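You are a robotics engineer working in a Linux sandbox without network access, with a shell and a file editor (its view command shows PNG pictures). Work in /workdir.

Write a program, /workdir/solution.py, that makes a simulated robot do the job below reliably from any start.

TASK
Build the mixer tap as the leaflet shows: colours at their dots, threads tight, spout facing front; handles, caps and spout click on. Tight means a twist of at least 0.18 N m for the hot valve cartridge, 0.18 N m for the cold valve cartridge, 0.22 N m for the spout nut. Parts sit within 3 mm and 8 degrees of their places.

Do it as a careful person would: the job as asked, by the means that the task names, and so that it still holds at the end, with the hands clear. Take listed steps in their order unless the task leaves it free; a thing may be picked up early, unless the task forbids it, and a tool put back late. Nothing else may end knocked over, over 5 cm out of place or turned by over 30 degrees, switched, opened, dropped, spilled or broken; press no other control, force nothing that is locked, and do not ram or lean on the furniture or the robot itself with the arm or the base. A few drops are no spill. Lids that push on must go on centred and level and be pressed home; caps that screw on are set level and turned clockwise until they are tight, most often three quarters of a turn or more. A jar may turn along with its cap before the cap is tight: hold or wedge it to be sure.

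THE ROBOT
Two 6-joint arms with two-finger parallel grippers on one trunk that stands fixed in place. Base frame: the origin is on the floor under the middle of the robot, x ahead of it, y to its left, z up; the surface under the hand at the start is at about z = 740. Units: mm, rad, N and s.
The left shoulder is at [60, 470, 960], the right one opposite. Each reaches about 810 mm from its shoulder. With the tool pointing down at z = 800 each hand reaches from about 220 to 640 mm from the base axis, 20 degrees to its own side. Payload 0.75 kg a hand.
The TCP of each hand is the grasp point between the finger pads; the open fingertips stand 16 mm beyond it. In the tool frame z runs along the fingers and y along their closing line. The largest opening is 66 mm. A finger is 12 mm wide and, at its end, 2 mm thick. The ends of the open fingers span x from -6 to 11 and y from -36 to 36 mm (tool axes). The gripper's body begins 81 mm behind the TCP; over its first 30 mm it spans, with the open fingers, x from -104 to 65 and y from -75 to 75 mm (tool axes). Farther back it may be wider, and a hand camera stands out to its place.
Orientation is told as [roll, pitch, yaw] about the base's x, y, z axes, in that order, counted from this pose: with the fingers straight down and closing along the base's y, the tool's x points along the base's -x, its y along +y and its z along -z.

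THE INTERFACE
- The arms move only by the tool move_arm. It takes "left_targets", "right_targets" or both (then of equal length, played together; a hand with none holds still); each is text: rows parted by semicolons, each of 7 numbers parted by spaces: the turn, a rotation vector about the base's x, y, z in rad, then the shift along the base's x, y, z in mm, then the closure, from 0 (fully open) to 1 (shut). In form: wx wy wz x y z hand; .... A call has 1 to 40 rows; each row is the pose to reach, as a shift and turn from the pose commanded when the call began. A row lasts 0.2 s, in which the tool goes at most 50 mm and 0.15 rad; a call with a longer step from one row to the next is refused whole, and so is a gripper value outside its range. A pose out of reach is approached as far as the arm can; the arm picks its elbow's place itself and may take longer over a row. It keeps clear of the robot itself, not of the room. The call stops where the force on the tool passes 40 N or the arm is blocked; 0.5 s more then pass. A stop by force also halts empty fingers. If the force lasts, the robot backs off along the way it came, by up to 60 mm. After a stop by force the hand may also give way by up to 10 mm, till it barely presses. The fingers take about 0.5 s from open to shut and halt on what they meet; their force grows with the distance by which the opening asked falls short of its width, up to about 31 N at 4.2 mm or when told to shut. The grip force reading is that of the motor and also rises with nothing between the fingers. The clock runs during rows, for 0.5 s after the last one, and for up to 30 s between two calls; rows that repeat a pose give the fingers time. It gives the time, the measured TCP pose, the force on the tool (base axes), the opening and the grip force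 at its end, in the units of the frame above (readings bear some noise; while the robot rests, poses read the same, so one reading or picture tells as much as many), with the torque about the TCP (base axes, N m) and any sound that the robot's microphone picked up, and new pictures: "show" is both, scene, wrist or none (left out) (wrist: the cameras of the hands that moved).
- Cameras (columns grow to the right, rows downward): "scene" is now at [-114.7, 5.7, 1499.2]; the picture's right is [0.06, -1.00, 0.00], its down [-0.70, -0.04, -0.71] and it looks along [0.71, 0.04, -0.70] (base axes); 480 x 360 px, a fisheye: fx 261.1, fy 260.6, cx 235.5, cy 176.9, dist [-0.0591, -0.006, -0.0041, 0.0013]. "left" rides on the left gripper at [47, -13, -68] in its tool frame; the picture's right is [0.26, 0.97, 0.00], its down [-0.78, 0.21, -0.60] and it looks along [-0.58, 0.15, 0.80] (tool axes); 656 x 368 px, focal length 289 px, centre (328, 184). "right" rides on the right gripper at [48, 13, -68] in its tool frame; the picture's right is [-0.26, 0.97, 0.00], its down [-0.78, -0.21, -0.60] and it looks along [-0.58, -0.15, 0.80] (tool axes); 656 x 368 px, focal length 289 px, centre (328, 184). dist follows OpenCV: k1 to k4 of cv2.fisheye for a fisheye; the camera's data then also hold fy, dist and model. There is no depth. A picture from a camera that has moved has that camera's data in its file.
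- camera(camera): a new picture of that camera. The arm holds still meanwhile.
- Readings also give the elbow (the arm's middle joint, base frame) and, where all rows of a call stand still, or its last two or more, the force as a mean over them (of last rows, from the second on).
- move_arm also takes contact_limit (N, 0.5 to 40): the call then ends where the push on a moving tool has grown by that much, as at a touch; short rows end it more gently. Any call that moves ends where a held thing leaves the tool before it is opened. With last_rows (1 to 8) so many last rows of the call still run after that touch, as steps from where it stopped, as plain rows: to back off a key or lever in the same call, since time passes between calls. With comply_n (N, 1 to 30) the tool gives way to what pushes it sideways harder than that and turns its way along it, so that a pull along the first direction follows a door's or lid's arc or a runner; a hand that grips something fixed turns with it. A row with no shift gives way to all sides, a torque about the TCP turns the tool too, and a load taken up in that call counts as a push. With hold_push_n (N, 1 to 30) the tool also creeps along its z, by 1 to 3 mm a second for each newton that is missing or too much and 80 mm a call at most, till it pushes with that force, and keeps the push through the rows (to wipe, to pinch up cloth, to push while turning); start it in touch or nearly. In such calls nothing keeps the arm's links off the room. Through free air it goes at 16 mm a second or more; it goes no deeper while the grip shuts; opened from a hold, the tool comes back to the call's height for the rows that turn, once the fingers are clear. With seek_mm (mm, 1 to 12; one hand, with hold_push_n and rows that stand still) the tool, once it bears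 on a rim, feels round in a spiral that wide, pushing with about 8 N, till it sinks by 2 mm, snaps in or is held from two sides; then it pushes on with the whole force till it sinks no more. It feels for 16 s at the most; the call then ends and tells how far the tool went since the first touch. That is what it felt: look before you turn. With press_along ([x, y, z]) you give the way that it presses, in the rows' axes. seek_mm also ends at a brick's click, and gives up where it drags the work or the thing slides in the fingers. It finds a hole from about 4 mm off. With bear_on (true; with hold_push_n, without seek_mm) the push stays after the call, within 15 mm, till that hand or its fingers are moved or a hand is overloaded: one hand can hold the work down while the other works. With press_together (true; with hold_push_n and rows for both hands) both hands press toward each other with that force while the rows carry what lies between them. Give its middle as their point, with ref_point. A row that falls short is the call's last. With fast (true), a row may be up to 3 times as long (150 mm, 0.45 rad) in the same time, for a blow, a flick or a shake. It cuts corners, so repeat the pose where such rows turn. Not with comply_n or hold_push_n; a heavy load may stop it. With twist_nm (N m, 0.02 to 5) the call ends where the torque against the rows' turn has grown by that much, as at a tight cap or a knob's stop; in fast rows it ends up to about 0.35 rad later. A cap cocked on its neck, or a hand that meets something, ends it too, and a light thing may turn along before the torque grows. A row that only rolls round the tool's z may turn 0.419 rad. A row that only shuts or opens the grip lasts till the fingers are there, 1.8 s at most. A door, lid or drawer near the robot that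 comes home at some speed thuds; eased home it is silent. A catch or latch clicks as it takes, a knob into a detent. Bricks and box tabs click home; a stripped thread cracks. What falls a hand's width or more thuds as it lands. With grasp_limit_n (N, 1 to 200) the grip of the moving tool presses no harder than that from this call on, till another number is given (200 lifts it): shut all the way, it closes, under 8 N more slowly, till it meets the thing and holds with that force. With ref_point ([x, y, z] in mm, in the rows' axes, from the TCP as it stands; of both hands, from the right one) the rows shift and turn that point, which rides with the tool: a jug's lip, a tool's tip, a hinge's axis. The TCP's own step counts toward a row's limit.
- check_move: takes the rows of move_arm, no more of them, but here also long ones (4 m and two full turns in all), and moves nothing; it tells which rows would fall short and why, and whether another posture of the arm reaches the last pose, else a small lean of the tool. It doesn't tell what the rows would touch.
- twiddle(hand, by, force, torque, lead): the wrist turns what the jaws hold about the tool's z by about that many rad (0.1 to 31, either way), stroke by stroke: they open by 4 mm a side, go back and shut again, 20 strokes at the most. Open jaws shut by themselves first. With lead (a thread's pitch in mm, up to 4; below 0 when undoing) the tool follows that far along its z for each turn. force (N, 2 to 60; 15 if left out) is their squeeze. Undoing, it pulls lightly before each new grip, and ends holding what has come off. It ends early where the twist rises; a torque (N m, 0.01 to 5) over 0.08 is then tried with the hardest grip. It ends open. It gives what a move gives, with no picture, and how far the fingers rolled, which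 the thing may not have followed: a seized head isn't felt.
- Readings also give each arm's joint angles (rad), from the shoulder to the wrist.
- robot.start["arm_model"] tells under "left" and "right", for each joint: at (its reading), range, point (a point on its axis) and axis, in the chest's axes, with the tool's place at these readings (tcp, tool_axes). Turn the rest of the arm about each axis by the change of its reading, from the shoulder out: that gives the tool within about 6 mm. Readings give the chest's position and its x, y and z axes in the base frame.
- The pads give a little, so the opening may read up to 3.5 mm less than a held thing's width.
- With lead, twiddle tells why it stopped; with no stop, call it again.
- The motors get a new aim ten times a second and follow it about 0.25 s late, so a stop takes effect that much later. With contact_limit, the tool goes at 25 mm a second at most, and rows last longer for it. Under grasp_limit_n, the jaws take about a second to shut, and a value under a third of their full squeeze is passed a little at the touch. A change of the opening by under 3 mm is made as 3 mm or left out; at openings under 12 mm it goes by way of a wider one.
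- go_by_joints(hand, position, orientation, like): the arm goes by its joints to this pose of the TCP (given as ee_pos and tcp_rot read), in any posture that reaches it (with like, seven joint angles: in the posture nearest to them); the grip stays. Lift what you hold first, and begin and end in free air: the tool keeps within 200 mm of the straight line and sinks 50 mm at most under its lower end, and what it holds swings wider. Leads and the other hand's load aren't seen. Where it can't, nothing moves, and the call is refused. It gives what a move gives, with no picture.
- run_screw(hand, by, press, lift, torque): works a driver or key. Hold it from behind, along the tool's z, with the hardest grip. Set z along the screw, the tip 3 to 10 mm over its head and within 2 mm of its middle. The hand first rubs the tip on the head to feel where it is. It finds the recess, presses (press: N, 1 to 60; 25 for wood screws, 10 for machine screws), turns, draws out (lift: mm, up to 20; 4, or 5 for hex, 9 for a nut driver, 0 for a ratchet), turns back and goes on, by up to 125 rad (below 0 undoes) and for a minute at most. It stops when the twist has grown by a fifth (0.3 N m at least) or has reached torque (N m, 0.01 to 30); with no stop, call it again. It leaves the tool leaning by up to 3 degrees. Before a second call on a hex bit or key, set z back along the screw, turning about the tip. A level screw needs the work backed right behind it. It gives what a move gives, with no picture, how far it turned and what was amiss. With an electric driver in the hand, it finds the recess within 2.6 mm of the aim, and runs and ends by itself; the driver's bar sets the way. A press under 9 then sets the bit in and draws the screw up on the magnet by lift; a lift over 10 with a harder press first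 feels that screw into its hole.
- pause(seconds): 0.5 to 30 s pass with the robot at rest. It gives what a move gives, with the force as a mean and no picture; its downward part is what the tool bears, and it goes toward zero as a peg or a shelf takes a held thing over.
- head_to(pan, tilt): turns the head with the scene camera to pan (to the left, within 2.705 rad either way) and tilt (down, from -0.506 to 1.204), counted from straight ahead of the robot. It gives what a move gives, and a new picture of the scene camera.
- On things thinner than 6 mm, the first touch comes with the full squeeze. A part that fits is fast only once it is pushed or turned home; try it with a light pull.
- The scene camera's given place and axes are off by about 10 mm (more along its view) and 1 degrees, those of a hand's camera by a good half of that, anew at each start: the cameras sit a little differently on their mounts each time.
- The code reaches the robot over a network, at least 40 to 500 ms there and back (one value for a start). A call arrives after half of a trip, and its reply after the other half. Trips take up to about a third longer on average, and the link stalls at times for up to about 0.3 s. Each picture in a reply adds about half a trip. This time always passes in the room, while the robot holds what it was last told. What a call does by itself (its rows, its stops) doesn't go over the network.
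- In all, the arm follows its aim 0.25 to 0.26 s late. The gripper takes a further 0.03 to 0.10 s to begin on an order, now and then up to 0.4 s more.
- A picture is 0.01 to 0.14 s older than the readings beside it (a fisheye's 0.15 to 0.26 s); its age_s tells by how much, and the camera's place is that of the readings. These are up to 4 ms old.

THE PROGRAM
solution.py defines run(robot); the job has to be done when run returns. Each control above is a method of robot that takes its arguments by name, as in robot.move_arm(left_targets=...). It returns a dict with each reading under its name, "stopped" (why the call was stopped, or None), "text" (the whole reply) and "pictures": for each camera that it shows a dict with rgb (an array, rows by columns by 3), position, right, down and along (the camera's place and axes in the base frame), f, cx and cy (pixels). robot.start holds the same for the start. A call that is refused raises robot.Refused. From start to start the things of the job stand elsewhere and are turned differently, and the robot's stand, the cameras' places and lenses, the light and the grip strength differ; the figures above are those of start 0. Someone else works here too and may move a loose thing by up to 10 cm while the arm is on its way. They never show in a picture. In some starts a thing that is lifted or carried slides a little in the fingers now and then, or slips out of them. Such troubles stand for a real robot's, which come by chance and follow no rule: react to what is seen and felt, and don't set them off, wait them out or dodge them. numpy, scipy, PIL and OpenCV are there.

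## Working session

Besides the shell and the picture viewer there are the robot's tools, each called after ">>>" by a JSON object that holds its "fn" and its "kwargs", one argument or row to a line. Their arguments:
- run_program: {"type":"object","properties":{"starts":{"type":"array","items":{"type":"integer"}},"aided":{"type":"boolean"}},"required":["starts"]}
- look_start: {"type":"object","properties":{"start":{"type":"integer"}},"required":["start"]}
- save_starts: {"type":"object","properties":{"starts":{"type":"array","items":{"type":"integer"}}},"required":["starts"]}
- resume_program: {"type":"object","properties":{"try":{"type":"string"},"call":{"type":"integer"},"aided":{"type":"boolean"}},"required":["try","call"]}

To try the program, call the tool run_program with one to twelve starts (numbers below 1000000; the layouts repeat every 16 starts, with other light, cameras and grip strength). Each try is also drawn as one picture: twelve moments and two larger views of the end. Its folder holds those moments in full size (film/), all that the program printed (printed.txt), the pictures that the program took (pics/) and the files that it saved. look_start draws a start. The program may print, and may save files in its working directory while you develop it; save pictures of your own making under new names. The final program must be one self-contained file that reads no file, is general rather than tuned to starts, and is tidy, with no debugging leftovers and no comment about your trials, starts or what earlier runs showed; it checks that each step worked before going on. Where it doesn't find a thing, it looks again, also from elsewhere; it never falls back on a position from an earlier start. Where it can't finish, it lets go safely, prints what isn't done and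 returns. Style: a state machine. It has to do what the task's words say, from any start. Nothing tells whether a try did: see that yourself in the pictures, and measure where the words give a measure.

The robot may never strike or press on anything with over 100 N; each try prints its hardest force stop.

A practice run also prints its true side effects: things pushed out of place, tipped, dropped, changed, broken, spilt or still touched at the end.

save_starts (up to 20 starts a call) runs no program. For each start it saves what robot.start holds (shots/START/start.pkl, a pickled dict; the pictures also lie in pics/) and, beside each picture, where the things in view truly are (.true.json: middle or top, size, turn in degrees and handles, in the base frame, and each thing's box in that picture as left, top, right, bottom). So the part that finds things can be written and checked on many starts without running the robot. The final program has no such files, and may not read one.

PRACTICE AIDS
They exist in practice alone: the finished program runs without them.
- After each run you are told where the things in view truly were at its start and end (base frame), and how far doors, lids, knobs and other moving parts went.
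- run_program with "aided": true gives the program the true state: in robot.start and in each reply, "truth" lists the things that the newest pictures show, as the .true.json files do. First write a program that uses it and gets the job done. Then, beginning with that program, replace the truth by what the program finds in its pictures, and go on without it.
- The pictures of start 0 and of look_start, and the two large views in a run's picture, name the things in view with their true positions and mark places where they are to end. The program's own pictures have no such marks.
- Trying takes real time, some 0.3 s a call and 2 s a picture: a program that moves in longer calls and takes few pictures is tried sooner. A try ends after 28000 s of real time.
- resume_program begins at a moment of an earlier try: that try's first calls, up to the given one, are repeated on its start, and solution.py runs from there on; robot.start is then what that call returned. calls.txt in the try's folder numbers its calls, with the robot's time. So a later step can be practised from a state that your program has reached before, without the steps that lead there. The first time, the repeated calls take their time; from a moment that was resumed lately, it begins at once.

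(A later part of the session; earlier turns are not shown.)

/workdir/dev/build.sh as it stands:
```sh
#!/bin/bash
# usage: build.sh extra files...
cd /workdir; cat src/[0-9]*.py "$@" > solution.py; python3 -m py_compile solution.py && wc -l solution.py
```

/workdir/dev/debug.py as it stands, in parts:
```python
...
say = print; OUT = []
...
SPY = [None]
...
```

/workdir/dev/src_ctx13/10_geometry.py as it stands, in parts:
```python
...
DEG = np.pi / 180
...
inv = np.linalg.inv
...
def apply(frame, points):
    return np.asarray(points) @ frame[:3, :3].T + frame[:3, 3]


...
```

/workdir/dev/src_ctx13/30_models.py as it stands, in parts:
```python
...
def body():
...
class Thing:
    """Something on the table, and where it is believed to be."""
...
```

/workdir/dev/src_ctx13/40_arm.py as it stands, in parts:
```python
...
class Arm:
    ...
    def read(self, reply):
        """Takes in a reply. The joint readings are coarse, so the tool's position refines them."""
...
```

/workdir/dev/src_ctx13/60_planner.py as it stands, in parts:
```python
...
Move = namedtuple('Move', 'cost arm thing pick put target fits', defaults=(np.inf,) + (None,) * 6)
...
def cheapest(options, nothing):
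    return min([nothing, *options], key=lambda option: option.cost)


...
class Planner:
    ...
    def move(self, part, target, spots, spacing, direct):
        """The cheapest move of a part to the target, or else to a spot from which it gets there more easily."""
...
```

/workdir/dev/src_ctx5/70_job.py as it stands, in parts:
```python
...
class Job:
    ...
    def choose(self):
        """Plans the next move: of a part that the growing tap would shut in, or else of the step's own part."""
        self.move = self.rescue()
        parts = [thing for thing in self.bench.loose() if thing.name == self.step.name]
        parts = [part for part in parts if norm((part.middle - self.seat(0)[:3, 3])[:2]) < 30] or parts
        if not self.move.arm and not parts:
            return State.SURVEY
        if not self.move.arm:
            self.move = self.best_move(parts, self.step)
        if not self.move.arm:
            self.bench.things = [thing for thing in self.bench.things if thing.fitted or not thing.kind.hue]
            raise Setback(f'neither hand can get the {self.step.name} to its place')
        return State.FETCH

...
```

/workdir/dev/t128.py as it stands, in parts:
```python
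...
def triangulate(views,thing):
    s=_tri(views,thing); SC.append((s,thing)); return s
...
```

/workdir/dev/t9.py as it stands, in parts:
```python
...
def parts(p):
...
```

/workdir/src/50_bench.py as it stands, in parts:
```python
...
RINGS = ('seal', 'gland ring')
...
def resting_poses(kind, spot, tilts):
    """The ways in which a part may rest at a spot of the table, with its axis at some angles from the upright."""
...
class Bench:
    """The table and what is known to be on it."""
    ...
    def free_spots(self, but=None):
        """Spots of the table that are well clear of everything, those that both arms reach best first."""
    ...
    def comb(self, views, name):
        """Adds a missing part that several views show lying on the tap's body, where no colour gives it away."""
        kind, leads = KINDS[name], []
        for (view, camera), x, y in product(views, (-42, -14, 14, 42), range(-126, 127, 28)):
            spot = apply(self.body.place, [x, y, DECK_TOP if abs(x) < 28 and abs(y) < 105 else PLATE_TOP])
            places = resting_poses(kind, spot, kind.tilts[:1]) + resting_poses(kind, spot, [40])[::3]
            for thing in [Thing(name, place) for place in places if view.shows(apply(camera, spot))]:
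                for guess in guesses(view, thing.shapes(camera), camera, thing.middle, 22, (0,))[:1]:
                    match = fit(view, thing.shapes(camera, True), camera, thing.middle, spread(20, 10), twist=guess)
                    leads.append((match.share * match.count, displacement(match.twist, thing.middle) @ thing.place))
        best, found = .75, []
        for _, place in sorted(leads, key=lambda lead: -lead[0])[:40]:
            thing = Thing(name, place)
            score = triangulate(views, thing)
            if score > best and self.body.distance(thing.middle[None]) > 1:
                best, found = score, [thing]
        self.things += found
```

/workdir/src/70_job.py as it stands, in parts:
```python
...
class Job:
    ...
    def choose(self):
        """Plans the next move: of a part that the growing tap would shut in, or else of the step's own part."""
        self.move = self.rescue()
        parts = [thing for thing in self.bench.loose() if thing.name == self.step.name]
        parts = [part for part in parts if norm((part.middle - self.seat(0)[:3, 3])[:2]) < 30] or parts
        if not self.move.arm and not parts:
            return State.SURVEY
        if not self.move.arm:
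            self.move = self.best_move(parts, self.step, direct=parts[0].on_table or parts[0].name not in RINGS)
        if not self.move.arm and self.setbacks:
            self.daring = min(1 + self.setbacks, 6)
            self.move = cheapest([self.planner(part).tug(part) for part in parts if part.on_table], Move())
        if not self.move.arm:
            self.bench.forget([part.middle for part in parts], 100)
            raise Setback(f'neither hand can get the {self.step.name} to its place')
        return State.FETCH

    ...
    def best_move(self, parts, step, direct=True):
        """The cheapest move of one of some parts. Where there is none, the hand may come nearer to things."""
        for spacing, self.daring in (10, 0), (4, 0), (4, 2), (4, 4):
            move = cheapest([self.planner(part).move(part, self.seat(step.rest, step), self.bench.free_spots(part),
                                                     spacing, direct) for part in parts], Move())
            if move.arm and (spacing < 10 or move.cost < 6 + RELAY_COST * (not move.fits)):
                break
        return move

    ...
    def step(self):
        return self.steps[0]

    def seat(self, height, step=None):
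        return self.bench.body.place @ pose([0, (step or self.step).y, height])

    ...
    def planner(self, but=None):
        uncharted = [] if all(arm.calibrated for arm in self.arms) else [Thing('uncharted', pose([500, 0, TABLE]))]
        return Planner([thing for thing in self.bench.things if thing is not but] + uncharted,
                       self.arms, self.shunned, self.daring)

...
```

```bash
cd /workdir; ls runs/084_start168 runs/084_start173; cat runs/084_start168/printed.txt | head; ls runs/084_start168/*.txt; for f in runs/084_start168/*.txt runs/084_start168/*.log; do echo $f; wc -l $f; done; cat dev/b.sh
```

```text
runs/084_start168:
calls.txt
film
film.png
fits.pkl
log.pkl
o0003_0.jpg
o0003_1.jpg
o0003_2.jpg
o0010_0.jpg
o0012_0.jpg
o0014_0.jpg
o0022_0.jpg
o0024_0.jpg
o0026_0.jpg
o0028_0.jpg
o0028_1.jpg
o0032_0.jpg
o0032_1.jpg
o0034_0.jpg
o0036_0.jpg
o0038_0.jpg
o0040_0.jpg
o0044_0.jpg
o0046_0.jpg
o0050_0.jpg
o0050_1.jpg
o0064_0.jpg
o0066_0.jpg
o0066_1.jpg
o0068_0.jpg
o0070_0.jpg
o0074_0.jpg
o0074_1.jpg
o0076_0.jpg
o0080_0.jpg
o0082_0.jpg
o0084_0.jpg
o0086_0.jpg
o0088_0.jpg
o0088_1.jpg
o0090_0.jpg
o0090_1.jpg
o0092_0.jpg
o0094_0.jpg
o0096_0.jpg
o0098_0.jpg
o0100_0.jpg
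o0102_0.jpg
o0106_0.jpg
o0106_1.jpg
o0106_2.jpg
o0116_0.jpg
o0130_0.jpg
o0132_0.jpg
o0132_1.jpg
o0141_0.jpg
o0155_0.jpg
o0155_1.jpg
o0160_0.jpg
o0160_1.jpg
o0167_0.jpg
o0182_0.jpg
o0182_1.jpg
o0184_0.jpg
o0184_1.jpg
o0196_0.jpg
o0210_0.jpg
o0212_0.jpg
o0212_1.jpg
o0219_0.jpg
o0234_0.jpg
o0236_0.jpg
o0236_1.jpg
o0243_0.jpg
o0257_0.jpg
o0259_0.jpg
o0259_1.jpg
o0266_0.jpg
o0280_0.jpg
o0282_0.jpg
o0282_1.jpg
o0289_0.jpg
o0304_0.jpg
o0306_0.jpg
o0306_1.jpg
o0313_0.jpg
o0327_0.jpg
o0329_0.jpg
o0329_1.jpg
o0336_0.jpg
o0351_0.jpg
o0353_0.jpg
o0353_1.jpg
o0360_0.jpg
o0375_0.jpg
o0375_1.jpg
o0377_0.jpg
o0377_1.jpg
o0385_0.jpg
o0400_0.jpg
o0402_0.jpg
o0402_1.jpg
o0409_0.jpg
o0423_0.jpg
o0425_0.jpg
o0425_1.jpg
o0432_0.jpg
out.txt
pics
printed.txt
solution.py
state0028.pkl
state0046.pkl
state0059.pkl
state0060.pkl
state0102.pkl
state0124.pkl
state0130.pkl
state0149.pkl
state0155.pkl
state0176.pkl
state0182.pkl
state0204.pkl
state0210.pkl
state0228.pkl
state0234.pkl
state0251.pkl
state0257.pkl
state0274.pkl
state0280.pkl
state0298.pkl
state0304.pkl
state0321.pkl
state0327.pkl
state0345.pkl
state0351.pkl
state0369.pkl
state0375.pkl
state0394.pkl
state0400.pkl
state0417.pkl
state0423.pkl

runs/084_start173:
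calls.txt
film
film.png
fits.pkl
log.pkl
o0003_0.jpg
o0003_1.jpg
o0003_2.jpg
o0010_0.jpg
o0012_0.jpg
o0014_0.jpg
o0022_0.jpg
o0024_0.jpg
o0026_0.jpg
o0028_0.jpg
o0028_1.jpg
o0032_0.jpg
o0032_1.jpg
o0034_0.jpg
o0034_1.jpg
o0036_0.jpg
o0036_1.jpg
o0038_0.jpg
o0040_0.jpg
o0040_1.jpg
o0040_2.jpg
o0042_0.jpg
o0042_1.jpg
o0046_0.jpg
o0048_0.jpg
o0050_0.jpg
o0050_1.jpg
o0052_0.jpg
o0052_1.jpg
o0068_0.jpg
o0068_1.jpg
o0070_0.jpg
o0072_0.jpg
o0077_0.jpg
o0079_0.jpg
o0081_0.jpg
o0081_1.jpg
o0084_0.jpg
o0086_0.jpg
o0088_0.jpg
o0088_1.jpg
o0090_0.jpg
o0094_0.jpg
o0096_0.jpg
o0096_1.jpg
o0099_0.jpg
o0101_0.jpg
o0103_0.jpg
o0105_0.jpg
o0108_0.jpg
o0110_0.jpg
o0114_0.jpg
o0114_1.jpg
o0122_0.jpg
o0136_0.jpg
o0136_1.jpg
o0138_0.jpg
o0138_1.jpg
o0146_0.jpg
o0146_1.jpg
o0150_0.jpg
o0150_1.jpg
o0158_0.jpg
o0158_1.jpg
o0160_0.jpg
o0160_1.jpg
o0164_0.jpg
o0164_1.jpg
o0164_2.jpg
o0172_0.jpg
o0172_1.jpg
o0176_0.jpg
o0176_1.jpg
o0187_0.jpg
o0187_1.jpg
o0189_0.jpg
o0189_1.jpg
o0192_0.jpg
o0192_1.jpg
o0199_0.jpg
o0199_1.jpg
o0201_0.jpg
o0201_1.jpg
o0209_0.jpg
o0209_1.jpg
o0214_0.jpg
o0214_1.jpg
o0224_0.jpg
o0224_1.jpg
o0226_0.jpg
o0226_1.jpg
o0228_0.jpg
o0228_1.jpg
o0230_0.jpg
o0230_1.jpg
o0232_0.jpg
o0232_1.jpg
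o0239_0.jpg
o0239_1.jpg
o0244_0.jpg
o0244_1.jpg
o0255_0.jpg
o0255_1.jpg
o0257_0.jpg
o0257_1.jpg
o0259_0.jpg
o0259_1.jpg
o0261_0.jpg
o0261_1.jpg
o0263_0.jpg
o0263_1.jpg
o0280_0.jpg
o0284_0.jpg
o0284_1.jpg
o0286_0.jpg
o0288_0.jpg
o0292_0.jpg
o0292_1.jpg
o0294_0.jpg
o0294_1.jpg
o0296_0.jpg
o0298_0.jpg
o0298_1.jpg
o0301_0.jpg
o0303_0.jpg
o0305_0.jpg
o0305_1.jpg
o0307_0.jpg
o0312_0.jpg
o0314_0.jpg
o0316_0.jpg
o0319_0.jpg
o0321_0.jpg
o0323_0.jpg
o0325_0.jpg
o0328_0.jpg
o0330_0.jpg
o0338_0.jpg
o0342_0.jpg
o0344_0.jpg
o0346_0.jpg
o0351_0.jpg
o0353_0.jpg
o0355_0.jpg
o0357_0.jpg
o0360_0.jpg
o0362_0.jpg
o0362_1.jpg
o0364_0.jpg
o0364_1.jpg
o0366_0.jpg
o0366_1.jpg
o0368_0.jpg
o0372_0.jpg
o0372_1.jpg
o0374_0.jpg
o0374_1.jpg
o0378_0.jpg
o0380_0.jpg
o0382_0.jpg
o0387_0.jpg
o0389_0.jpg
o0391_0.jpg
o0399_0.jpg
o0403_0.jpg
o0403_1.jpg
o0405_0.jpg
o0405_1.jpg
o0407_0.jpg
o0409_0.jpg
o0414_0.jpg
o0414_1.jpg
o0416_0.jpg
o0418_0.jpg
o0421_0.jpg
o0423_0.jpg
o0425_0.jpg
o0425_1.jpg
o0427_0.jpg
o0432_0.jpg
o0434_0.jpg
o0436_0.jpg
o0439_0.jpg
o0441_0.jpg
o0443_0.jpg
o0445_0.jpg
o0449_0.jpg
o0451_0.jpg
o0459_0.jpg
o0463_0.jpg
o0465_0.jpg
o0465_1.jpg
o0467_0.jpg
o0469_0.jpg
o0474_0.jpg
o0476_0.jpg
o0478_0.jpg
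o0481_0.jpg
o0483_0.jpg
o0485_0.jpg
o0485_1.jpg
o0490_0.jpg
o0492_0.jpg
o0492_1.jpg
o0494_0.jpg
o0494_1.jpg
o0496_0.jpg
o0500_0.jpg
o0502_0.jpg
o0504_0.jpg
o0506_0.jpg
o0510_0.jpg
o0512_0.jpg
o0520_0.jpg
o0524_0.jpg
o0524_1.jpg
o0526_0.jpg
o0528_0.jpg
o0530_0.jpg
o0535_0.jpg
o0537_0.jpg
o0539_0.jpg
o0539_1.jpg
o0542_0.jpg
o0544_0.jpg
o0546_0.jpg
o0546_1.jpg
o0551_0.jpg
o0553_0.jpg
o0555_0.jpg
o0555_1.jpg
o0557_0.jpg
o0561_0.jpg
o0563_0.jpg
o0565_0.jpg
o0567_0.jpg
o0570_0.jpg
o0572_0.jpg
o0580_0.jpg
o0584_0.jpg
o0584_1.jpg
o0586_0.jpg
o0586_1.jpg
o0588_0.jpg
o0593_0.jpg
o0593_1.jpg
o0595_0.jpg
o0595_1.jpg
o0597_0.jpg
o0599_0.jpg
o0599_1.jpg
o0602_0.jpg
o0604_0.jpg
o0606_0.jpg
o0606_1.jpg
o0608_0.jpg
o0613_0.jpg
o0615_0.jpg
o0617_0.jpg
o0620_0.jpg
o0622_0.jpg
o0624_0.jpg
o0626_0.jpg
o0630_0.jpg
o0632_0.jpg
o0640_0.jpg
o0644_0.jpg
o0646_0.jpg
o0648_0.jpg
o0653_0.jpg
o0655_0.jpg
o0657_0.jpg
out.txt
pics
printed.txt
solution.py
state0028.pkl
state0050.pkl
state0062.pkl
state0063.pkl
state0110.pkl
state0130.pkl
state0136.pkl
state0144.pkl
state0146.pkl
state0156.pkl
state0160.pkl
state0170.pkl
state0172.pkl
state0185.pkl
state0189.pkl
state0192.pkl
state0195.pkl
state0199.pkl
state0207.pkl
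state0209.pkl
state0222.pkl
state0226.pkl
state0230.pkl
state0237.pkl
state0239.pkl
state0253.pkl
state0257.pkl
state0261.pkl
state0273.pkl
state0274.pkl
state0330.pkl
state0333.pkl
state0391.pkl
state0394.pkl
state0451.pkl
state0454.pkl
state0512.pkl
state0515.pkl
state0572.pkl
state0575.pkl
state0632.pkl
state0635.pkl
state0657.pkl
DROP [59] seal at [-15.  44.  72.]
  comb 102 seal 6 [(array([-14.,  43.,  45.]), 1, np.float64(0.94))]
left ['seal', 'seal', 'red cartridge', 'blue cartridge', 'gland ring', 'nut', 'shroud', 'shroud', 'red handle', 'blue handle', 'red cap', 'blue cap', 'spout'] clock 1210
real 1115 cpu 257 calls 442
runs/084_start168/calls.txt
runs/084_start168/out.txt
runs/084_start168/printed.txt
runs/084_start168/calls.txt
442 runs/084_start168/calls.txt
runs/084_start168/out.txt
284 runs/084_start168/out.txt
runs/084_start168/printed.txt
4 runs/084_start168/printed.txt
runs/084_start168/*.log
#!/bin/bash
# usage: b.sh [run n] ; extra python in dev/extra.py
cd /workdir; if [ -n "$1" ]; then echo "RESUME = ('$1', $2)" > /tmp/res.py; else echo "RESUME = None" > /tmp/res.py; fi
touch dev/extra.py; dev/build.sh dev/debug.py /tmp/res.py dev/main.py dev/extra.pywc: 'runs/084_start168/*.log': No such file or directory
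```

```bash
cd /workdir; sed -n 30,90p runs/084_start168/out.txt | cut -c1-220; echo ======; grep -n "DROP \[273" runs/084_start173/out.txt; awk '/DROP \[273/{f=1} f{print; n++} n>40{exit}' runs/084_start173/out.txt | cut -c1-220
```

```text
[46] t=120 CHOOSE seal
    plan left 0.5 at [598. 189. 744.] pick h-40 l10 put h1 l10 to [454. 166. 790.] cpu 15.2
[46] t=120 FETCH seal
  [50] fit see_body 0.00 0 r[0. 0. 0.] t[0. 0. 0.]
  [50] fit see_part 1.00 49 r[ 0.  0. -0.] t[ 0.2 -0.5 -0.7]
  [53] come miss [-0.7 -0.6 -1.1] a0.4
  [54] close w 14.9
CARRY: test drop
[59] t=172 RECOVER seal
[60] t=174 SURVEY seal
  [64] fit see_body 1.00 68 r[ 0.   0.1 -0.1] t[-0.8  0.9  0.1]
  [64] found [] 0.6
  [66] fit see_body 0.94 161 r[-0. -0.  0.] t[0.2 0.3 0.4]
  [66] fit see_part 0.57 76 r[ 0.1  0.  -0.4] t[-0.5  0.4  0.3]
  [66] found [] 0.0
  [68] fit see_body 0.99 239 r[-0.2  0.1  0. ] t[-0.2  0.   0. ]
  [68] found [] 0.0
  [70] fit see_body 0.96 349 r[-0.1  0.   0. ] t[-0.4 -0.  -0.3]
  [70] found [] 0.0
  [74] fit see_body 0.79 181 r[ 0.  -0.1  0.1] t[-0.1 -0.2 -0.6]
  [74] fit see_part 0.95 60 r[ 0.1 -0.  -0.3] t[-0.1  6.1  0.4]
  [74] found [] 0.0
  [76] fit see_body 0.82 270 r[-0.   0.1 -0.1] t[-0.8 -0.1 -0.1]
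  [76] found [] 0.0
  [80] fit see_body 0.89 139 r[-0.   0.1  0.1] t[0.1 0.4 0.4]
  [80] found [] 0.0
  [82] fit see_body 0.91 308 r[-0.  -0.2 -0.1] t[-0.3 -0.4  0.5]
  [82] found [] 0.0
  [84] fit see_body 0.96 230 r[-0.1  0.   0.1] t[-0.3 -0.1  0.2]
  [84] found [] 0.0
  [86] fit see_body 0.96 419 r[-0.  -0.1 -0. ] t[-0.4 -0.3 -0.1]
  [86] found [] 0.0
  [88] fit see_body 1.00 126 r[-0.   0.2 -0. ] t[-0.6 -0.6 -0.1]
  [88] fit see_part 1.00 55 r[-0.  -0.   0.2] t[ 1.  -4.2  0. ]
  [88] found [] 1.4
  [90] fit see_body 0.98 274 r[-0.  -0.1 -0. ] t[-0.2 -0.1  0.2]
  [90] fit see_part 0.69 25 r[0.  0.  0.7] t[ 0.6  4.6 -0. ]
  [90] found [] 0.0
  [92] fit see_body 0.96 426 r[ 0.1  0.  -0.1] t[-0.2  0.3  0.2]
  [94] fit see_body 0.98 466 r[ 0.1  0.1 -0. ] t[-0.3  0.2  0.3]
  [96] fit see_body 0.97 462 r[0.  0.1 0. ] t[-0.4  0.2 -0. ]
  [98] fit see_body 0.96 367 r[-0.   0.1 -0.1] t[-0.2 -0.2  0.6]
  [100] fit see_body 0.98 448 r[0.  0.2 0. ] t[-0.3 -0.4  0.1]
  [102] fit see_body 0.99 262 r[ 0.1  0.1 -0. ] t[-0.4  0.1  0.6]
[102] t=275 CHOOSE seal
    plan right 5.4 at [ 450. -170.  744.] pick h100 l-20 put h-50 l-20 to [280.  20. 740.] cpu 8.7
[102] t=275 FETCH seal
  [106] fit see_body 1.00 49 r[ 0.  -0.1  0. ] t[0.2 0.3 0.4]
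  [106] fit see_part 0.77 61 r[ 0.  0. -1.] t[-0.1 -2.1 -0.2]
  [106] fit see_part 1.00 51 r[ 0. -0.  0.] t[ 0.1  0.2 -0. ]
  [112] come miss [0.3 0.2 0. ] a0.1
  [113] close w 14.5
[114] t=334 LAY_DOWN seal
  [116] fit see_held 1.00 31 r[ 0.3  0.4 -0.3] t[-0.7 -0.2  1.8]
  [119] come miss [-0.8 -1.8 -2.7] a0.5
  [121] sink miss [0.8 0.8 0.5] a0.3
[124] t=353 SURVEY seal
  [130] fit see_body 0.95 216 r[0.1 0.1 0.1] t[-0.5  1.  -0.1]
  [130] found [('seal', [282.0, 19.0, 744.0])] 0.6
[130] t=375 CHOOSE seal
    plan right 4.2 at [282.  19. 744.] pick h-20 l-10 put h-20 l-10 to [280.  20. 740.] cpu 15.0
======
```

```bash
cd /workdir; cat dev/seq.py; python3 dev/seq.py 084_start173 276 312; ls runs/084_start173/film
```

```text
import sys, glob, cv2, numpy as np, os
def tile(f):
    im=cv2.imread(f)[::-1,::-1].astype(np.float32)
    im=(255*(im/np.percentile(im,99.5)).clip(0,1)**.8).astype(np.uint8)
    im=np.ascontiguousarray(im[68:368,88:568]); cv2.putText(im,os.path.basename(f)[:-4],(3,14),0,.5,(0,255,255),1); return im
fs=sorted(glob.glob(f'/workdir/runs/{sys.argv[1]}/pics/*.png'), key=lambda f:int(os.path.basename(f).split('_')[0]))
X=[tile(f) for f in fs if 'scene' not in f and int(sys.argv[2])<=int(os.path.basename(f).split('_')[0])<=int(sys.argv[3])]
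while len(X)%4: X.append(np.zeros_like(X[0]))
cv2.imwrite('/workdir/pics/m3.png',np.vstack([np.hstack(X[i:i+4]) for i in range(0,len(X),4)]))
00_0s.png
01_56s.png
02_115s.png
03_215s.png
04_374s.png
05_533s.png
06_770s.png
07_912s.png
08_1123s.png
09_1419s.png
10_1692s.png
11_1951s.png
```

View /workdir/pics/m3.png

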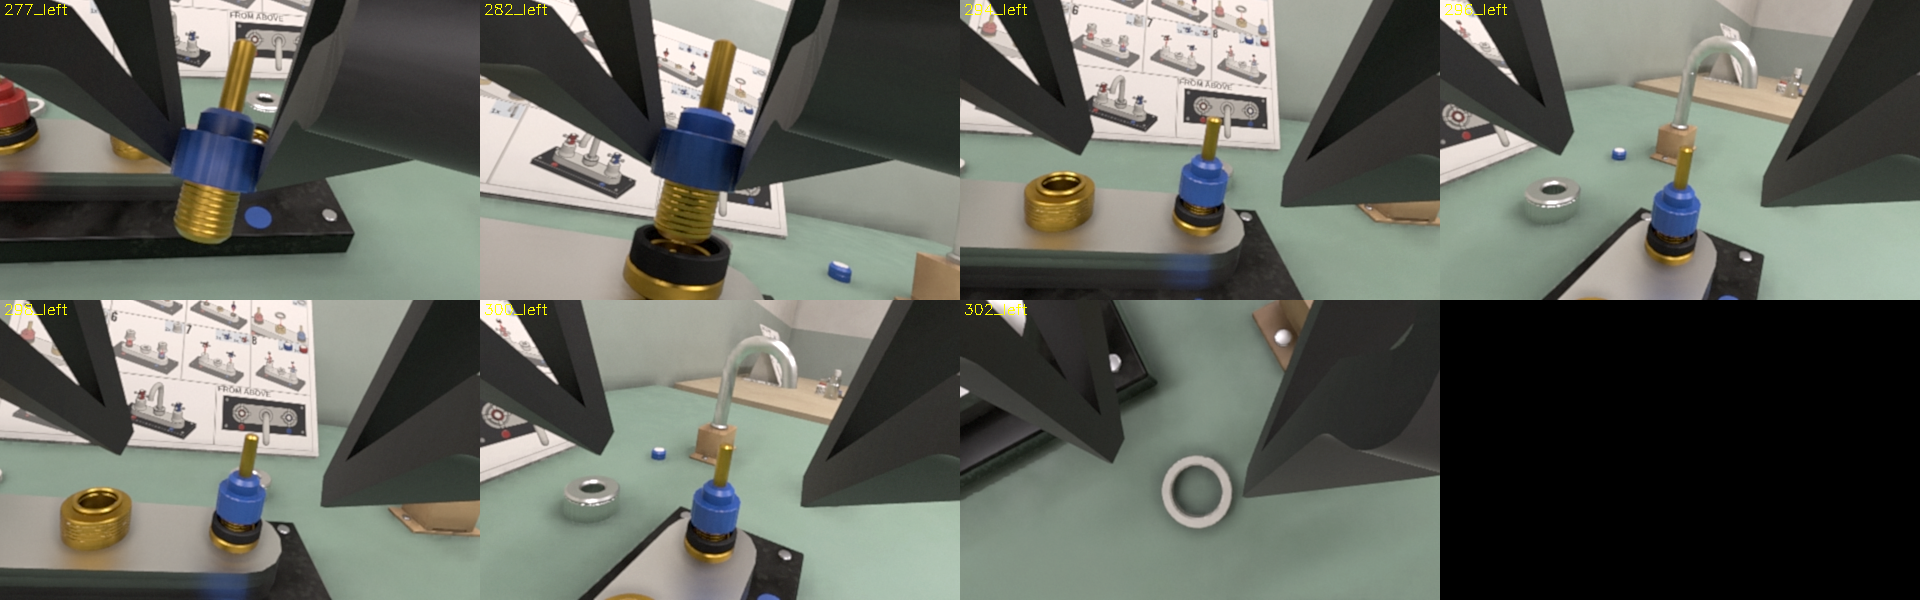

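```bash
cd /workdir; grep -n "test drop" runs/084_start173/out.txt;  awk '/test drop/{k++} k==2{print; n++} n>40{exit}' runs/084_start173/out.txt | cut -c1-220; ls runs/084_start173/pics | grep -i scene | head -20
```

```text
47:CARRY: test drop
232:CARRY: test drop
CARRY: test drop
[273] t=639 RECOVER gland ring
[274] t=641 SURVEY gland ring
  [280] fit see_body 0.87 173 r[ 0.1  0.  -0. ] t[0.4 0.1 0. ]
  [280] found [] 0.9
  [284] fit see_body 0.95 148 r[ 0.   0.1 -0.1] t[ 0.2 -0.1 -0.6]
  [284] fit see_part 0.58 79 r[ 0.1 -0.   0.7] t[-0.2 -0.   0.3]
  [284] found [] 0.0
  [286] fit see_body 1.00 66 r[ 0.  0. -0.] t[-0.4  0.2 -0.2]
  [286] found [] 0.0
  [288] fit see_body 0.88 199 r[-0.  0.  0.] t[ 0.3  0.1 -0.3]
  [288] found [] 0.2
  [292] fit see_body 0.60 73 r[ 0.1 -0.   0.1] t[0.1 0.1 0.1]
  [292] fit see_part 0.95 56 r[ 0.1 -0.   0.2] t[-0.3  7.1  0.5]
  [292] found [] 0.0
  [294] fit see_body 0.85 165 r[-0.   0.2  0. ] t[-0.3  0.2  0. ]
  [294] fit see_part 0.83 45 r[ 0.  -0.  -0.1] t[0.8 4.2 0.2]
  [294] found [] 0.0
  [296] fit see_body 0.92 236 r[-0.  0. -0.] t[-0.  -0.5  0.5]
  [296] found [] 1.0
  [298] fit see_body 0.97 186 r[-0.1 -0.   0. ] t[-0.1  0.  -0.6]
  [298] fit see_part 0.92 59 r[ 0.   0.  -0.1] t[-0.2 -1.   0.1]
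  [298] found [] 0.0
  [301] fit see_body 0.96 289 r[-0.1 -0.1 -0.1] t[-0.1 -0.3  0.3]
  [301] found [] 0.9
  [303] fit see_body 1.00 125 r[ 0.1 -0.   0. ] t[ 0.   0.3 -0.3]
  [303] found [] 0.0
  [305] fit see_body 0.93 299 r[-0.2 -0.  -0. ] t[-0.2 -0.6  0.2]
  [305] fit see_part 0.85 33 r[ 0.   0.  -0.8] t[-2.8  0.7 -0. ]
  [305] found [] 1.7
  [307] fit see_body 0.95 202 r[0.1 0.2 0. ] t[-0.1 -0.1 -0.1]
  [307] found [] 0.0
  [312] fit see_body 0.88 195 r[-0.   0.1 -0. ] t[ 0.1 -0.4  0. ]
  [312] found [] 0.9
  [314] fit see_body 0.95 198 r[-0. -0.  0.] t[-0.3  0.  -0. ]
  [314] found [] 0.9
  [316] fit see_body 0.93 131 r[-0.   0.1 -0. ] t[-0.  -0.2 -0.4]
  [316] found [] 0.0
  [319] fit see_body 1.00 301 r[ 0.1  0.2 -0. ] t[-0.4  0.4 -0. ]
  [321] fit see_body 0.89 251 r[-0.  0. -0.] t[-0.1 -0.   0.1]
  [323] fit see_body 0.95 305 r[-0.   0.1  0. ] t[-0.3 -0.2  0.1]
000_scene.json
000_scene.png
004_scene.json
004_scene.png
038_scene.json
038_scene.png
085_scene.json
085_scene.png
164_scene.json
164_scene.png
233_scene.json
233_scene.png
317_scene.json
317_scene.png
380_scene.json
380_scene.png
444_scene.json
444_scene.png
507_scene.json
507_scene.png
```

```bash
cd /workdir; python3 dev/seq.py 084_start173 303 365; python3 - <<'E'
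import cv2
a=cv2.imread('/workdir/runs/084_start173/pics/317_scene.png'); cv2.imwrite('/workdir/pics/m.png',cv2.resize(a,None,fx=2.5,fy=2.5,interpolation=cv2.INTER_CUBIC))
E
ls runs/084_start173/pics/ | grep png | sed -n '/^30/p;/^31/p;/^32/p' | tr '\n' ' '
```

```text
300_left.png 302_left.png 317_scene.png 320_right.png 324_left.png 326_left.png 329_left.png 
```

View /workdir/pics/m3.png

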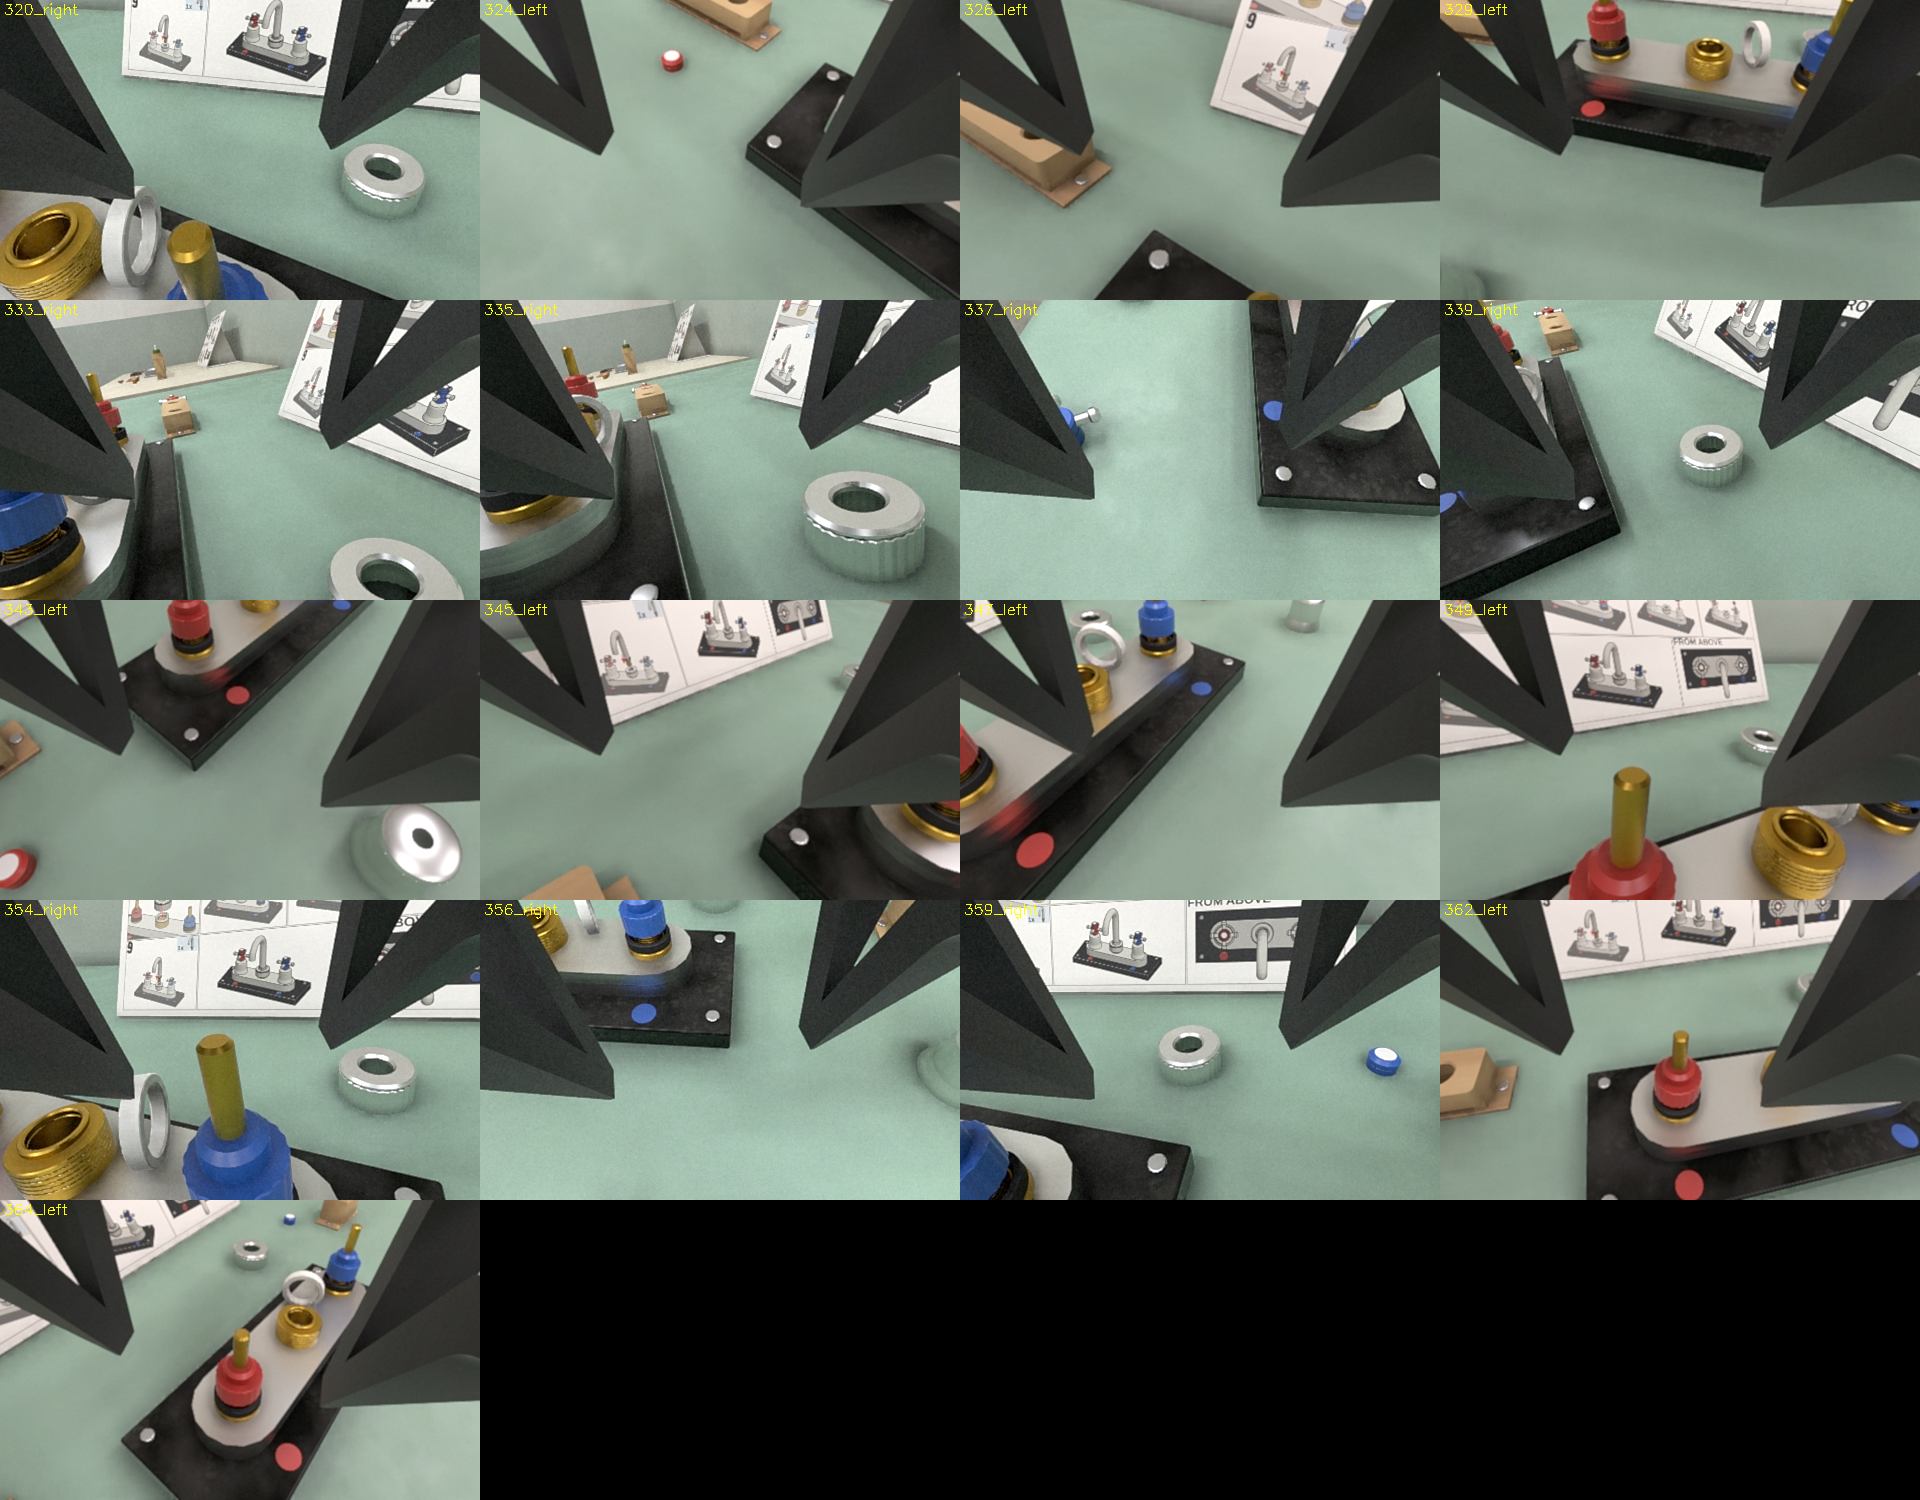

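View /workdir/pics/m.png

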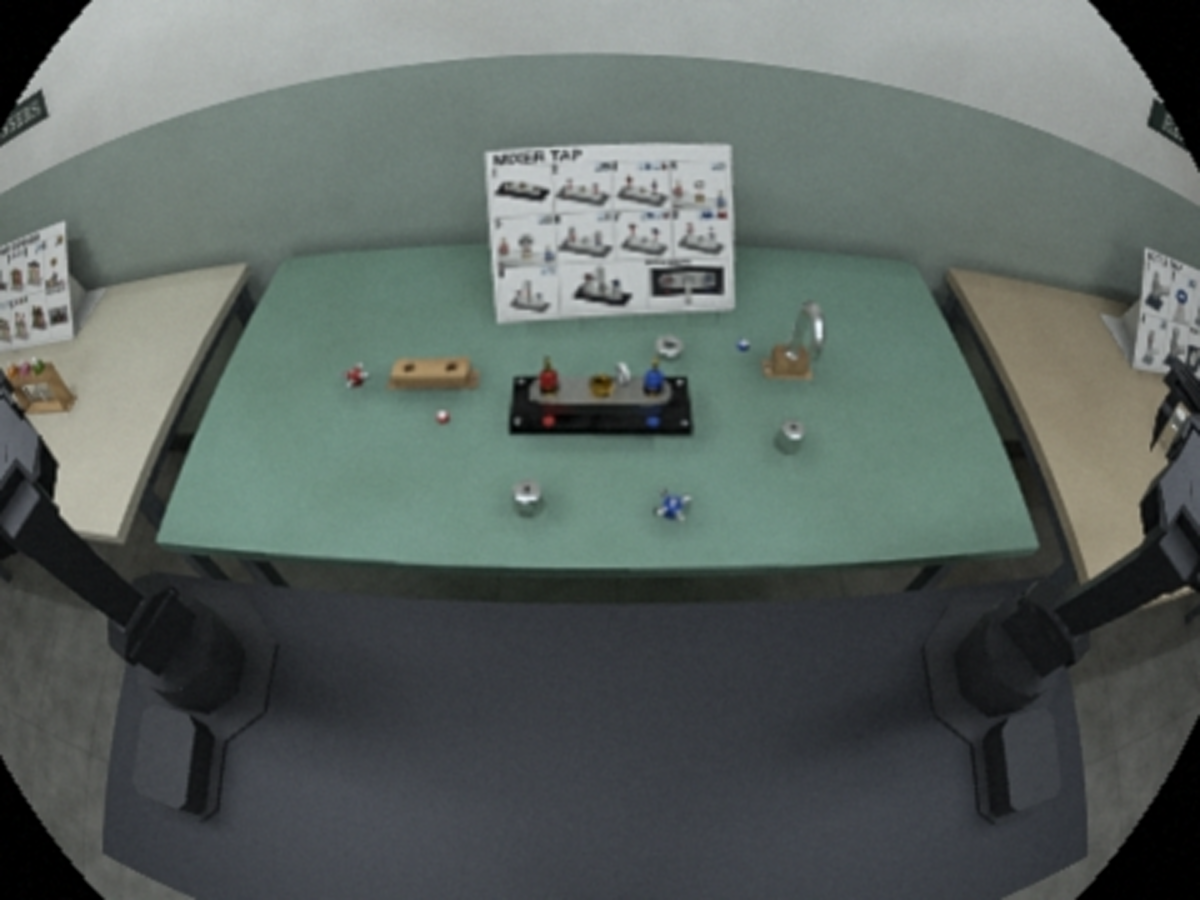

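```bash
cd /workdir; python3 - <<'E'
import re
p='src/70_job.py'; s=open(p).read()
s=s.replace("""self.move = self.best_move(parts, self.step, direct=parts[0].on_table or parts[0].name not in RINGS)""","""self.move = self.best_move(parts, self.step)""")
s=s.replace("""            move = cheapest([self.planner(part).move(part, self.seat(step.rest, step), self.bench.free_spots(part),
                                                     spacing, direct) for part in parts], Move())
""","""            move = cheapest([self.planner(part).move(part, self.seat(step.rest, step), self.bench.free_spots(part), spacing,
                                                     direct and (part.on_table or part.name not in RINGS))
                             for part in parts], Move())
""")
open(p,'w').write(s)
p='src/50_bench.py'; s=open(p).read()
s=s.replace("resting_poses(kind, spot, [40])[::3]","resting_poses(kind, spot, [40, 90])[::3]")
open(p,'w').write(s)
E
diff -r dev/src_ctx13 src | grep -c '^[<>]'; cat dev/main.py; grep -n "on_table" -A3 src/30_models.py; grep -n "tilts\|'seal'\|'gland ring'" src/30_models.py
```

```text
47
def hl(T):
    z = T[:3, 2]; h = bearing(np.cross(T[:3, 1], UP)); return f'h{h / DEG:.0f} l{np.arcsin(z @ [np.cos(h), np.sin(h), 0]) / DEG:.0f}'
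def clock(): return next((e['d']['clock'] for e in LOG[::-1] if 'clock' in e['d']), 0)
T0 = time.time(); CAP = [2400]; JOB = [None]; STOP = [None]; VERB = [0]
def wrap_state(name):
    f = getattr(Job, name)
    def g(self):
        JOB[0] = self
        if 'rescue' not in self.__dict__ and name in ('choose', 'fetch', 'carry', 'insert', 'screw', 'inspect', 'recover', 'survey'):
            for a in self.arms: a.reply = {k: v for k, v in a.reply.items() if k != 'pictures'}
            if not os.path.exists(f'state{SPY[0].n:04d}.pkl'): save_state((self, name))
        if name != 'finish' and time.time() - T0 > CAP[0]: say('REAL TIME CAP'); return State.END
        if STOP[0] and STOP[0](self, name): return State.FINISH if name != 'finish' else f(self)
        print(f'[{SPY[0].n}] t={clock():.0f} {name.upper()}', self.steps[0].name if self.steps else '')
        t = time.process_time(); r = f(self)
        if name == 'choose' and self.move and self.move.arm:
            m = self.move; print(f'    plan {m.arm.side} {m.cost:.1f} at {m.thing.middle.round()} pick {hl(m.pick)} put {hl(m.put)} to {(m.put if m.target is None else m.target)[:3, 3].round()}{" TUG" * (m.target is None)} cpu {time.process_time() - t:.1f}')
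        if name == 'inspect' and SPY[0].truth: print('    truth', [(t['name'], t['centre'], t['tilt'], t['yaw']) for t in SPY[0].truth if self.move.thing.name.split()[-1] in t['name']])
        return r
    setattr(Job, name, g)
_measure = Job.measure
def measure(self, part):
    e = _measure(self, part); print('    measured', part.name, e if e is None else (np.round(e[:3] / DEG, 1), np.round(e[3:], 1))); return e
Job.measure = measure
for _s in State:
    if _s != State.END: wrap_state(_s.name.lower())
def wrap_arm(name):
    f = getattr(Arm, name)
    def g(self, *a, **k):
        r = f(self, *a, **k); job = JOB[0]; txt = ''
        if name == 'press': txt = str(self.snapped)
        if name in ('come', 'sink', 'settle'): txt = f'miss {self.miss(a[0], a[1]).round(1)} a{norm(turn_of(self.tool @ inv(a[0]))) / DEG:.1f}'
        if name == 'bear': txt = f'F{a[2]}'
        if job.held and job.move.fits: P = inv(job.seat(0)) @ self.tool @ job.held.place; txt = (txt if name in ('bear', 'press') else '') + f' foot {P[:3, 3].round(1)} tilt {np.arccos(P[2, 2]) / DEG:.1f}'
        if sys._getframe(1).f_code.co_name == 'screw' and not VERB[0]:
            if name == 'come': print(f'\n  [{SPY[0].n}] stroke z{self.miss(a[0], a[1])[2]:.1f}', end=' ')
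            if name == 'bear': m = self.miss(a[0][-1], a[1]); print(f'{self.twist * 100:.0f}' + (f'(xy{norm(m[:2]):.1f})' if norm(m[:2]) > 1.5 else '') + (f'(z{m[2]:.1f})' if abs(m[2]) > 1.2 else ''), end=' ')
        elif name == 'close': print(f'  [{SPY[0].n}] close w', self.width)
        elif name != 'settle' or sys._getframe(1).f_code.co_name != 'come':
            print(f'  [{SPY[0].n}] {name}', txt, *(('lag', np.round((self.command - self.q) * 1e3).astype(int).tolist(), 'F', self.reply[self.side + '_wrist_force'], 'w', self.width) if VERB[0] else ()))
        return r
    setattr(Arm, name, g)
for _n in 'come', 'settle', 'sink', 'press', 'bear', 'close': wrap_arm(_n)
def main(r):
    if RESUME:
        job, state = load_state(*RESUME); job.robot = r; r.n = RESUME[1]
        for a in job.arms: a.robot = r
        state = State[state.upper()]
    else: job, state = Job(r), State.BEGIN
    try: job.run(state)
    finally: say('left', [s.name for s in job.steps], 'clock', round(clock()))
206:    def on_table(self):
207-        return self.middle[2] < TABLE + 35
208-
209-    def shapes(self, camera, doubt=False):
50:    Its tilts are the angles in degrees from the upright at which its axis can rest on the table, the usual one first.
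53:    def __init__(self, hue, shapes, solids, symmetry=1, grip=None, tilts=(0, 90, 180)):
55:        self.symmetry, self.grip, self.tilts = symmetry, grip, tilts
125:    'seal': Kind('dark', [lathe('dark', (14.25, 0), (14.75, .5), (14.75, 6.2), (14.25, 6.7))],
127:    'gland ring': Kind('pale', [lathe('light', (16.85, 0), (16.85, 5.65), weight=.5), lathe('white', (16.8, 5.65)),
```

```bash
cd /workdir; cp dev/extra.py dev/extra_drop.py; cat > dev/extra.py <<'E'
CAP[0] = 500
_comb = Bench.comb
def comb(self, views, name):
    n = len(self.things); t = time.process_time(); _comb(self, views, name)
    say('  comb', SPY[0].n, name, len(views), round(time.process_time() - t), [(apply(inv(self.body.place), x.middle).round(), round(np.arccos(x.place[2, 2]) / DEG), round(triangulate(views, Thing(name, x.place)), 2)) for x in self.things[n:]])
Bench.comb = comb
_main = main
def main(r):
    global RESUME
    RESUME = ('084_start168', 102) if r.start['clock'] < 400 else ('084_start173', 274)
    STOP[0] = lambda job, name: len(job.steps) < (12 if RESUME[1] == 102 else 9)
    _main(r)
E
grep -n "def load_state" -A8 dev/debug.py; grep -n "def run" -A14 dev/debug.py; sed -n '100,104p' runs/084_start168/calls.txt | cut -c1-120; sed -n '272,276p' runs/084_start173/calls.txt | cut -c1-120; dev/b.sh; python3 -c "import solution"
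```

```text
72:def load_state(run, n):
73-    job, state = Loader(open(f'/workdir/runs/{run}/state{n:04d}.pkl', 'rb')).load()
74-    return job, state
75-Kind.__reduce__ = lambda k: (kind_named, ([n for n in KINDS if KINDS[n] is k][0],))
76-def kind_named(n): return KINDS[n]
77-def run(robot):
78-    register(); r = SPY[0] = Spy(robot); t = time.time()
79-    try: main(r)
80-    finally: dump(); say('real', round(time.time() - t), 'cpu', round(time.process_time()), 'calls', r.n)
77:def run(robot):
78-    register(); r = SPY[0] = Spy(robot); t = time.time()
79-    try: main(r)
80-    finally: dump(); say('real', round(time.time() - t), 'cpu', round(time.process_time()), 'calls', r.n)
81-def rx(a):
82-    c, s = np.cos(a), np.sin(a)
83-    return np.array([[1, 0, 0], [0, c, -s], [0, s, c]])
100 272.3 s camera
101 275.4 s move_arm
102 275.6 s camera
103 311.8 s move_arm
104 320.6 s move_arm
272 635.7 s move_arm
273 639.2 s move_arm
274 641.4 s move_arm
275 650.0 s move_arm
276 651.8 s move_arm
2071 solution.py
```

>>> {"fn": "resume_program", "kwargs": {
  "try": "084_start168",
  "call": 102,
  "aided": true
}}

```text
start 168: the program ran to its end; ended at 610 s after 120 calls; force stops 0; side effects: none; picture: runs/085_start168/film.png
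truly, at the start (base frame, mm): valve seal middle [584.0, 195.0, 743.0], turned -36.0 degrees; chrome shroud middle [242.0, 140.0, 759.0], turned 46.0 degrees; valve seal middle [430.0, -160.0, 743.0], turned 127.0 degrees; chrome shroud middle [298.0, -33.0, 759.0], turned -75.0 degrees; nylon gland ring middle [256.0, -98.0, 743.0], turned 71.0 degrees; spout nut middle [558.0, 4.0, 750.0], turned -60.0 degrees; swan neck spout middle [489.0, -210.0, 835.0], turned -90.0 degrees; hot valve cartridge middle [323.0, 76.0, 753.0], turned 6.0 degrees; cold valve cartridge middle [579.0, 116.0, 753.0], turned -58.0 degrees; hot cross handle middle [391.0, 322.0, 755.0], turned 90.0 degrees; cold cross handle middle [442.0, -322.0, 755.0], turned 47.0 degrees; cold index cap middle [357.0, 234.0, 746.0], turned 159.0 degrees
truly, at the end (base frame, mm): valve seal middle [440.0, 24.0, 790.0], turned 40.0 degrees; chrome shroud middle [242.0, 140.0, 759.0], turned 46.0 degrees; chrome shroud middle [298.0, -33.0, 759.0], turned -75.0 degrees; spout nut middle [558.0, 4.0, 750.0], turned -60.0 degrees; swan neck spout middle [489.0, -210.0, 835.0], turned -90.0 degrees; hot valve cartridge middle [323.0, 76.0, 753.0], turned 6.0 degrees; cold valve cartridge middle [579.0, 116.0, 753.0], turned -58.0 degrees; hot cross handle middle [391.0, 322.0, 755.0], turned 90.0 degrees; cold cross handle middle [442.0, -322.0, 755.0], turned 47.0 degrees
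left ['red cartridge', 'blue cartridge', 'gland ring', 'nut', 'shroud', 'shroud', 'red handle', 'blue handle', 'red cap', 'blue cap', 'spout'] clock 610
real 232 cpu 55 calls 222
```

>>> {"fn": "resume_program", "kwargs": {
  "try": "084_start173",
  "call": 274,
  "aided": true
}}

```text
start 173: the program ran to its end; ended at 1018 s after 117 calls; force stops 0; side effects: none; picture: runs/086_start173/film.png
truly, at the start (base frame, mm): valve seal middle [505.0, -177.0, 743.0], turned -157.0 degrees; chrome shroud middle [365.0, 97.0, 759.0], turned -44.0 degrees; chrome shroud middle [474.0, -281.0, 759.0], turned 16.0 degrees; nylon gland ring middle [648.0, 129.0, 743.0], turned 132.0 degrees; spout nut middle [663.0, -112.0, 750.0], turned -142.0 degrees; swan neck spout middle [589.0, -310.0, 835.0], turned -90.0 degrees; hot valve cartridge middle [472.0, 368.0, 753.0], turned -177.0 degrees; cold valve cartridge middle [427.0, 195.0, 753.0], turned 94.0 degrees; hot cross handle middle [598.0, 405.0, 755.0], turned -8.0 degrees; cold cross handle middle [355.0, -95.0, 755.0], turned 118.0 degrees; hot index cap middle [517.0, 240.0, 746.0], turned -15.0 degrees; cold index cap middle [681.0, -242.0, 746.0], turned 48.0 degrees
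truly, at the end (base frame, mm): valve seal middle [540.0, -76.0, 790.0], turned -95.0 degrees; chrome shroud middle [365.0, 97.0, 759.0], turned -44.0 degrees; valve seal middle [540.0, 76.0, 790.0], turned -56.0 degrees; chrome shroud middle [474.0, -281.0, 759.0], turned 16.0 degrees; nylon gland ring middle [561.0, -29.0, 799.0], turned -156.0 degrees; spout nut middle [663.0, -112.0, 750.0], turned -142.0 degrees; swan neck spout middle [589.0, -310.0, 835.0], turned -90.0 degrees; hot valve cartridge middle [540.0, 76.0, 814.0], turned 55.0 degrees; cold valve cartridge middle [540.0, -76.0, 814.0], turned 171.0 degrees; hot cross handle middle [598.0, 405.0, 755.0], turned -8.0 degrees; cold cross handle middle [355.0, -95.0, 755.0], turned 118.0 degrees; leaflet middle [851.0, -20.0, 873.0], turned -84.0 degrees
  comb 330 gland ring 6 35 []
  comb 391 gland ring 6 41 []
REAL TIME CAP
left ['gland ring', 'nut', 'shroud', 'shroud', 'red handle', 'blue handle', 'red cap', 'blue cap', 'spout'] clock 1018
real 261 cpu 91 calls 391
```

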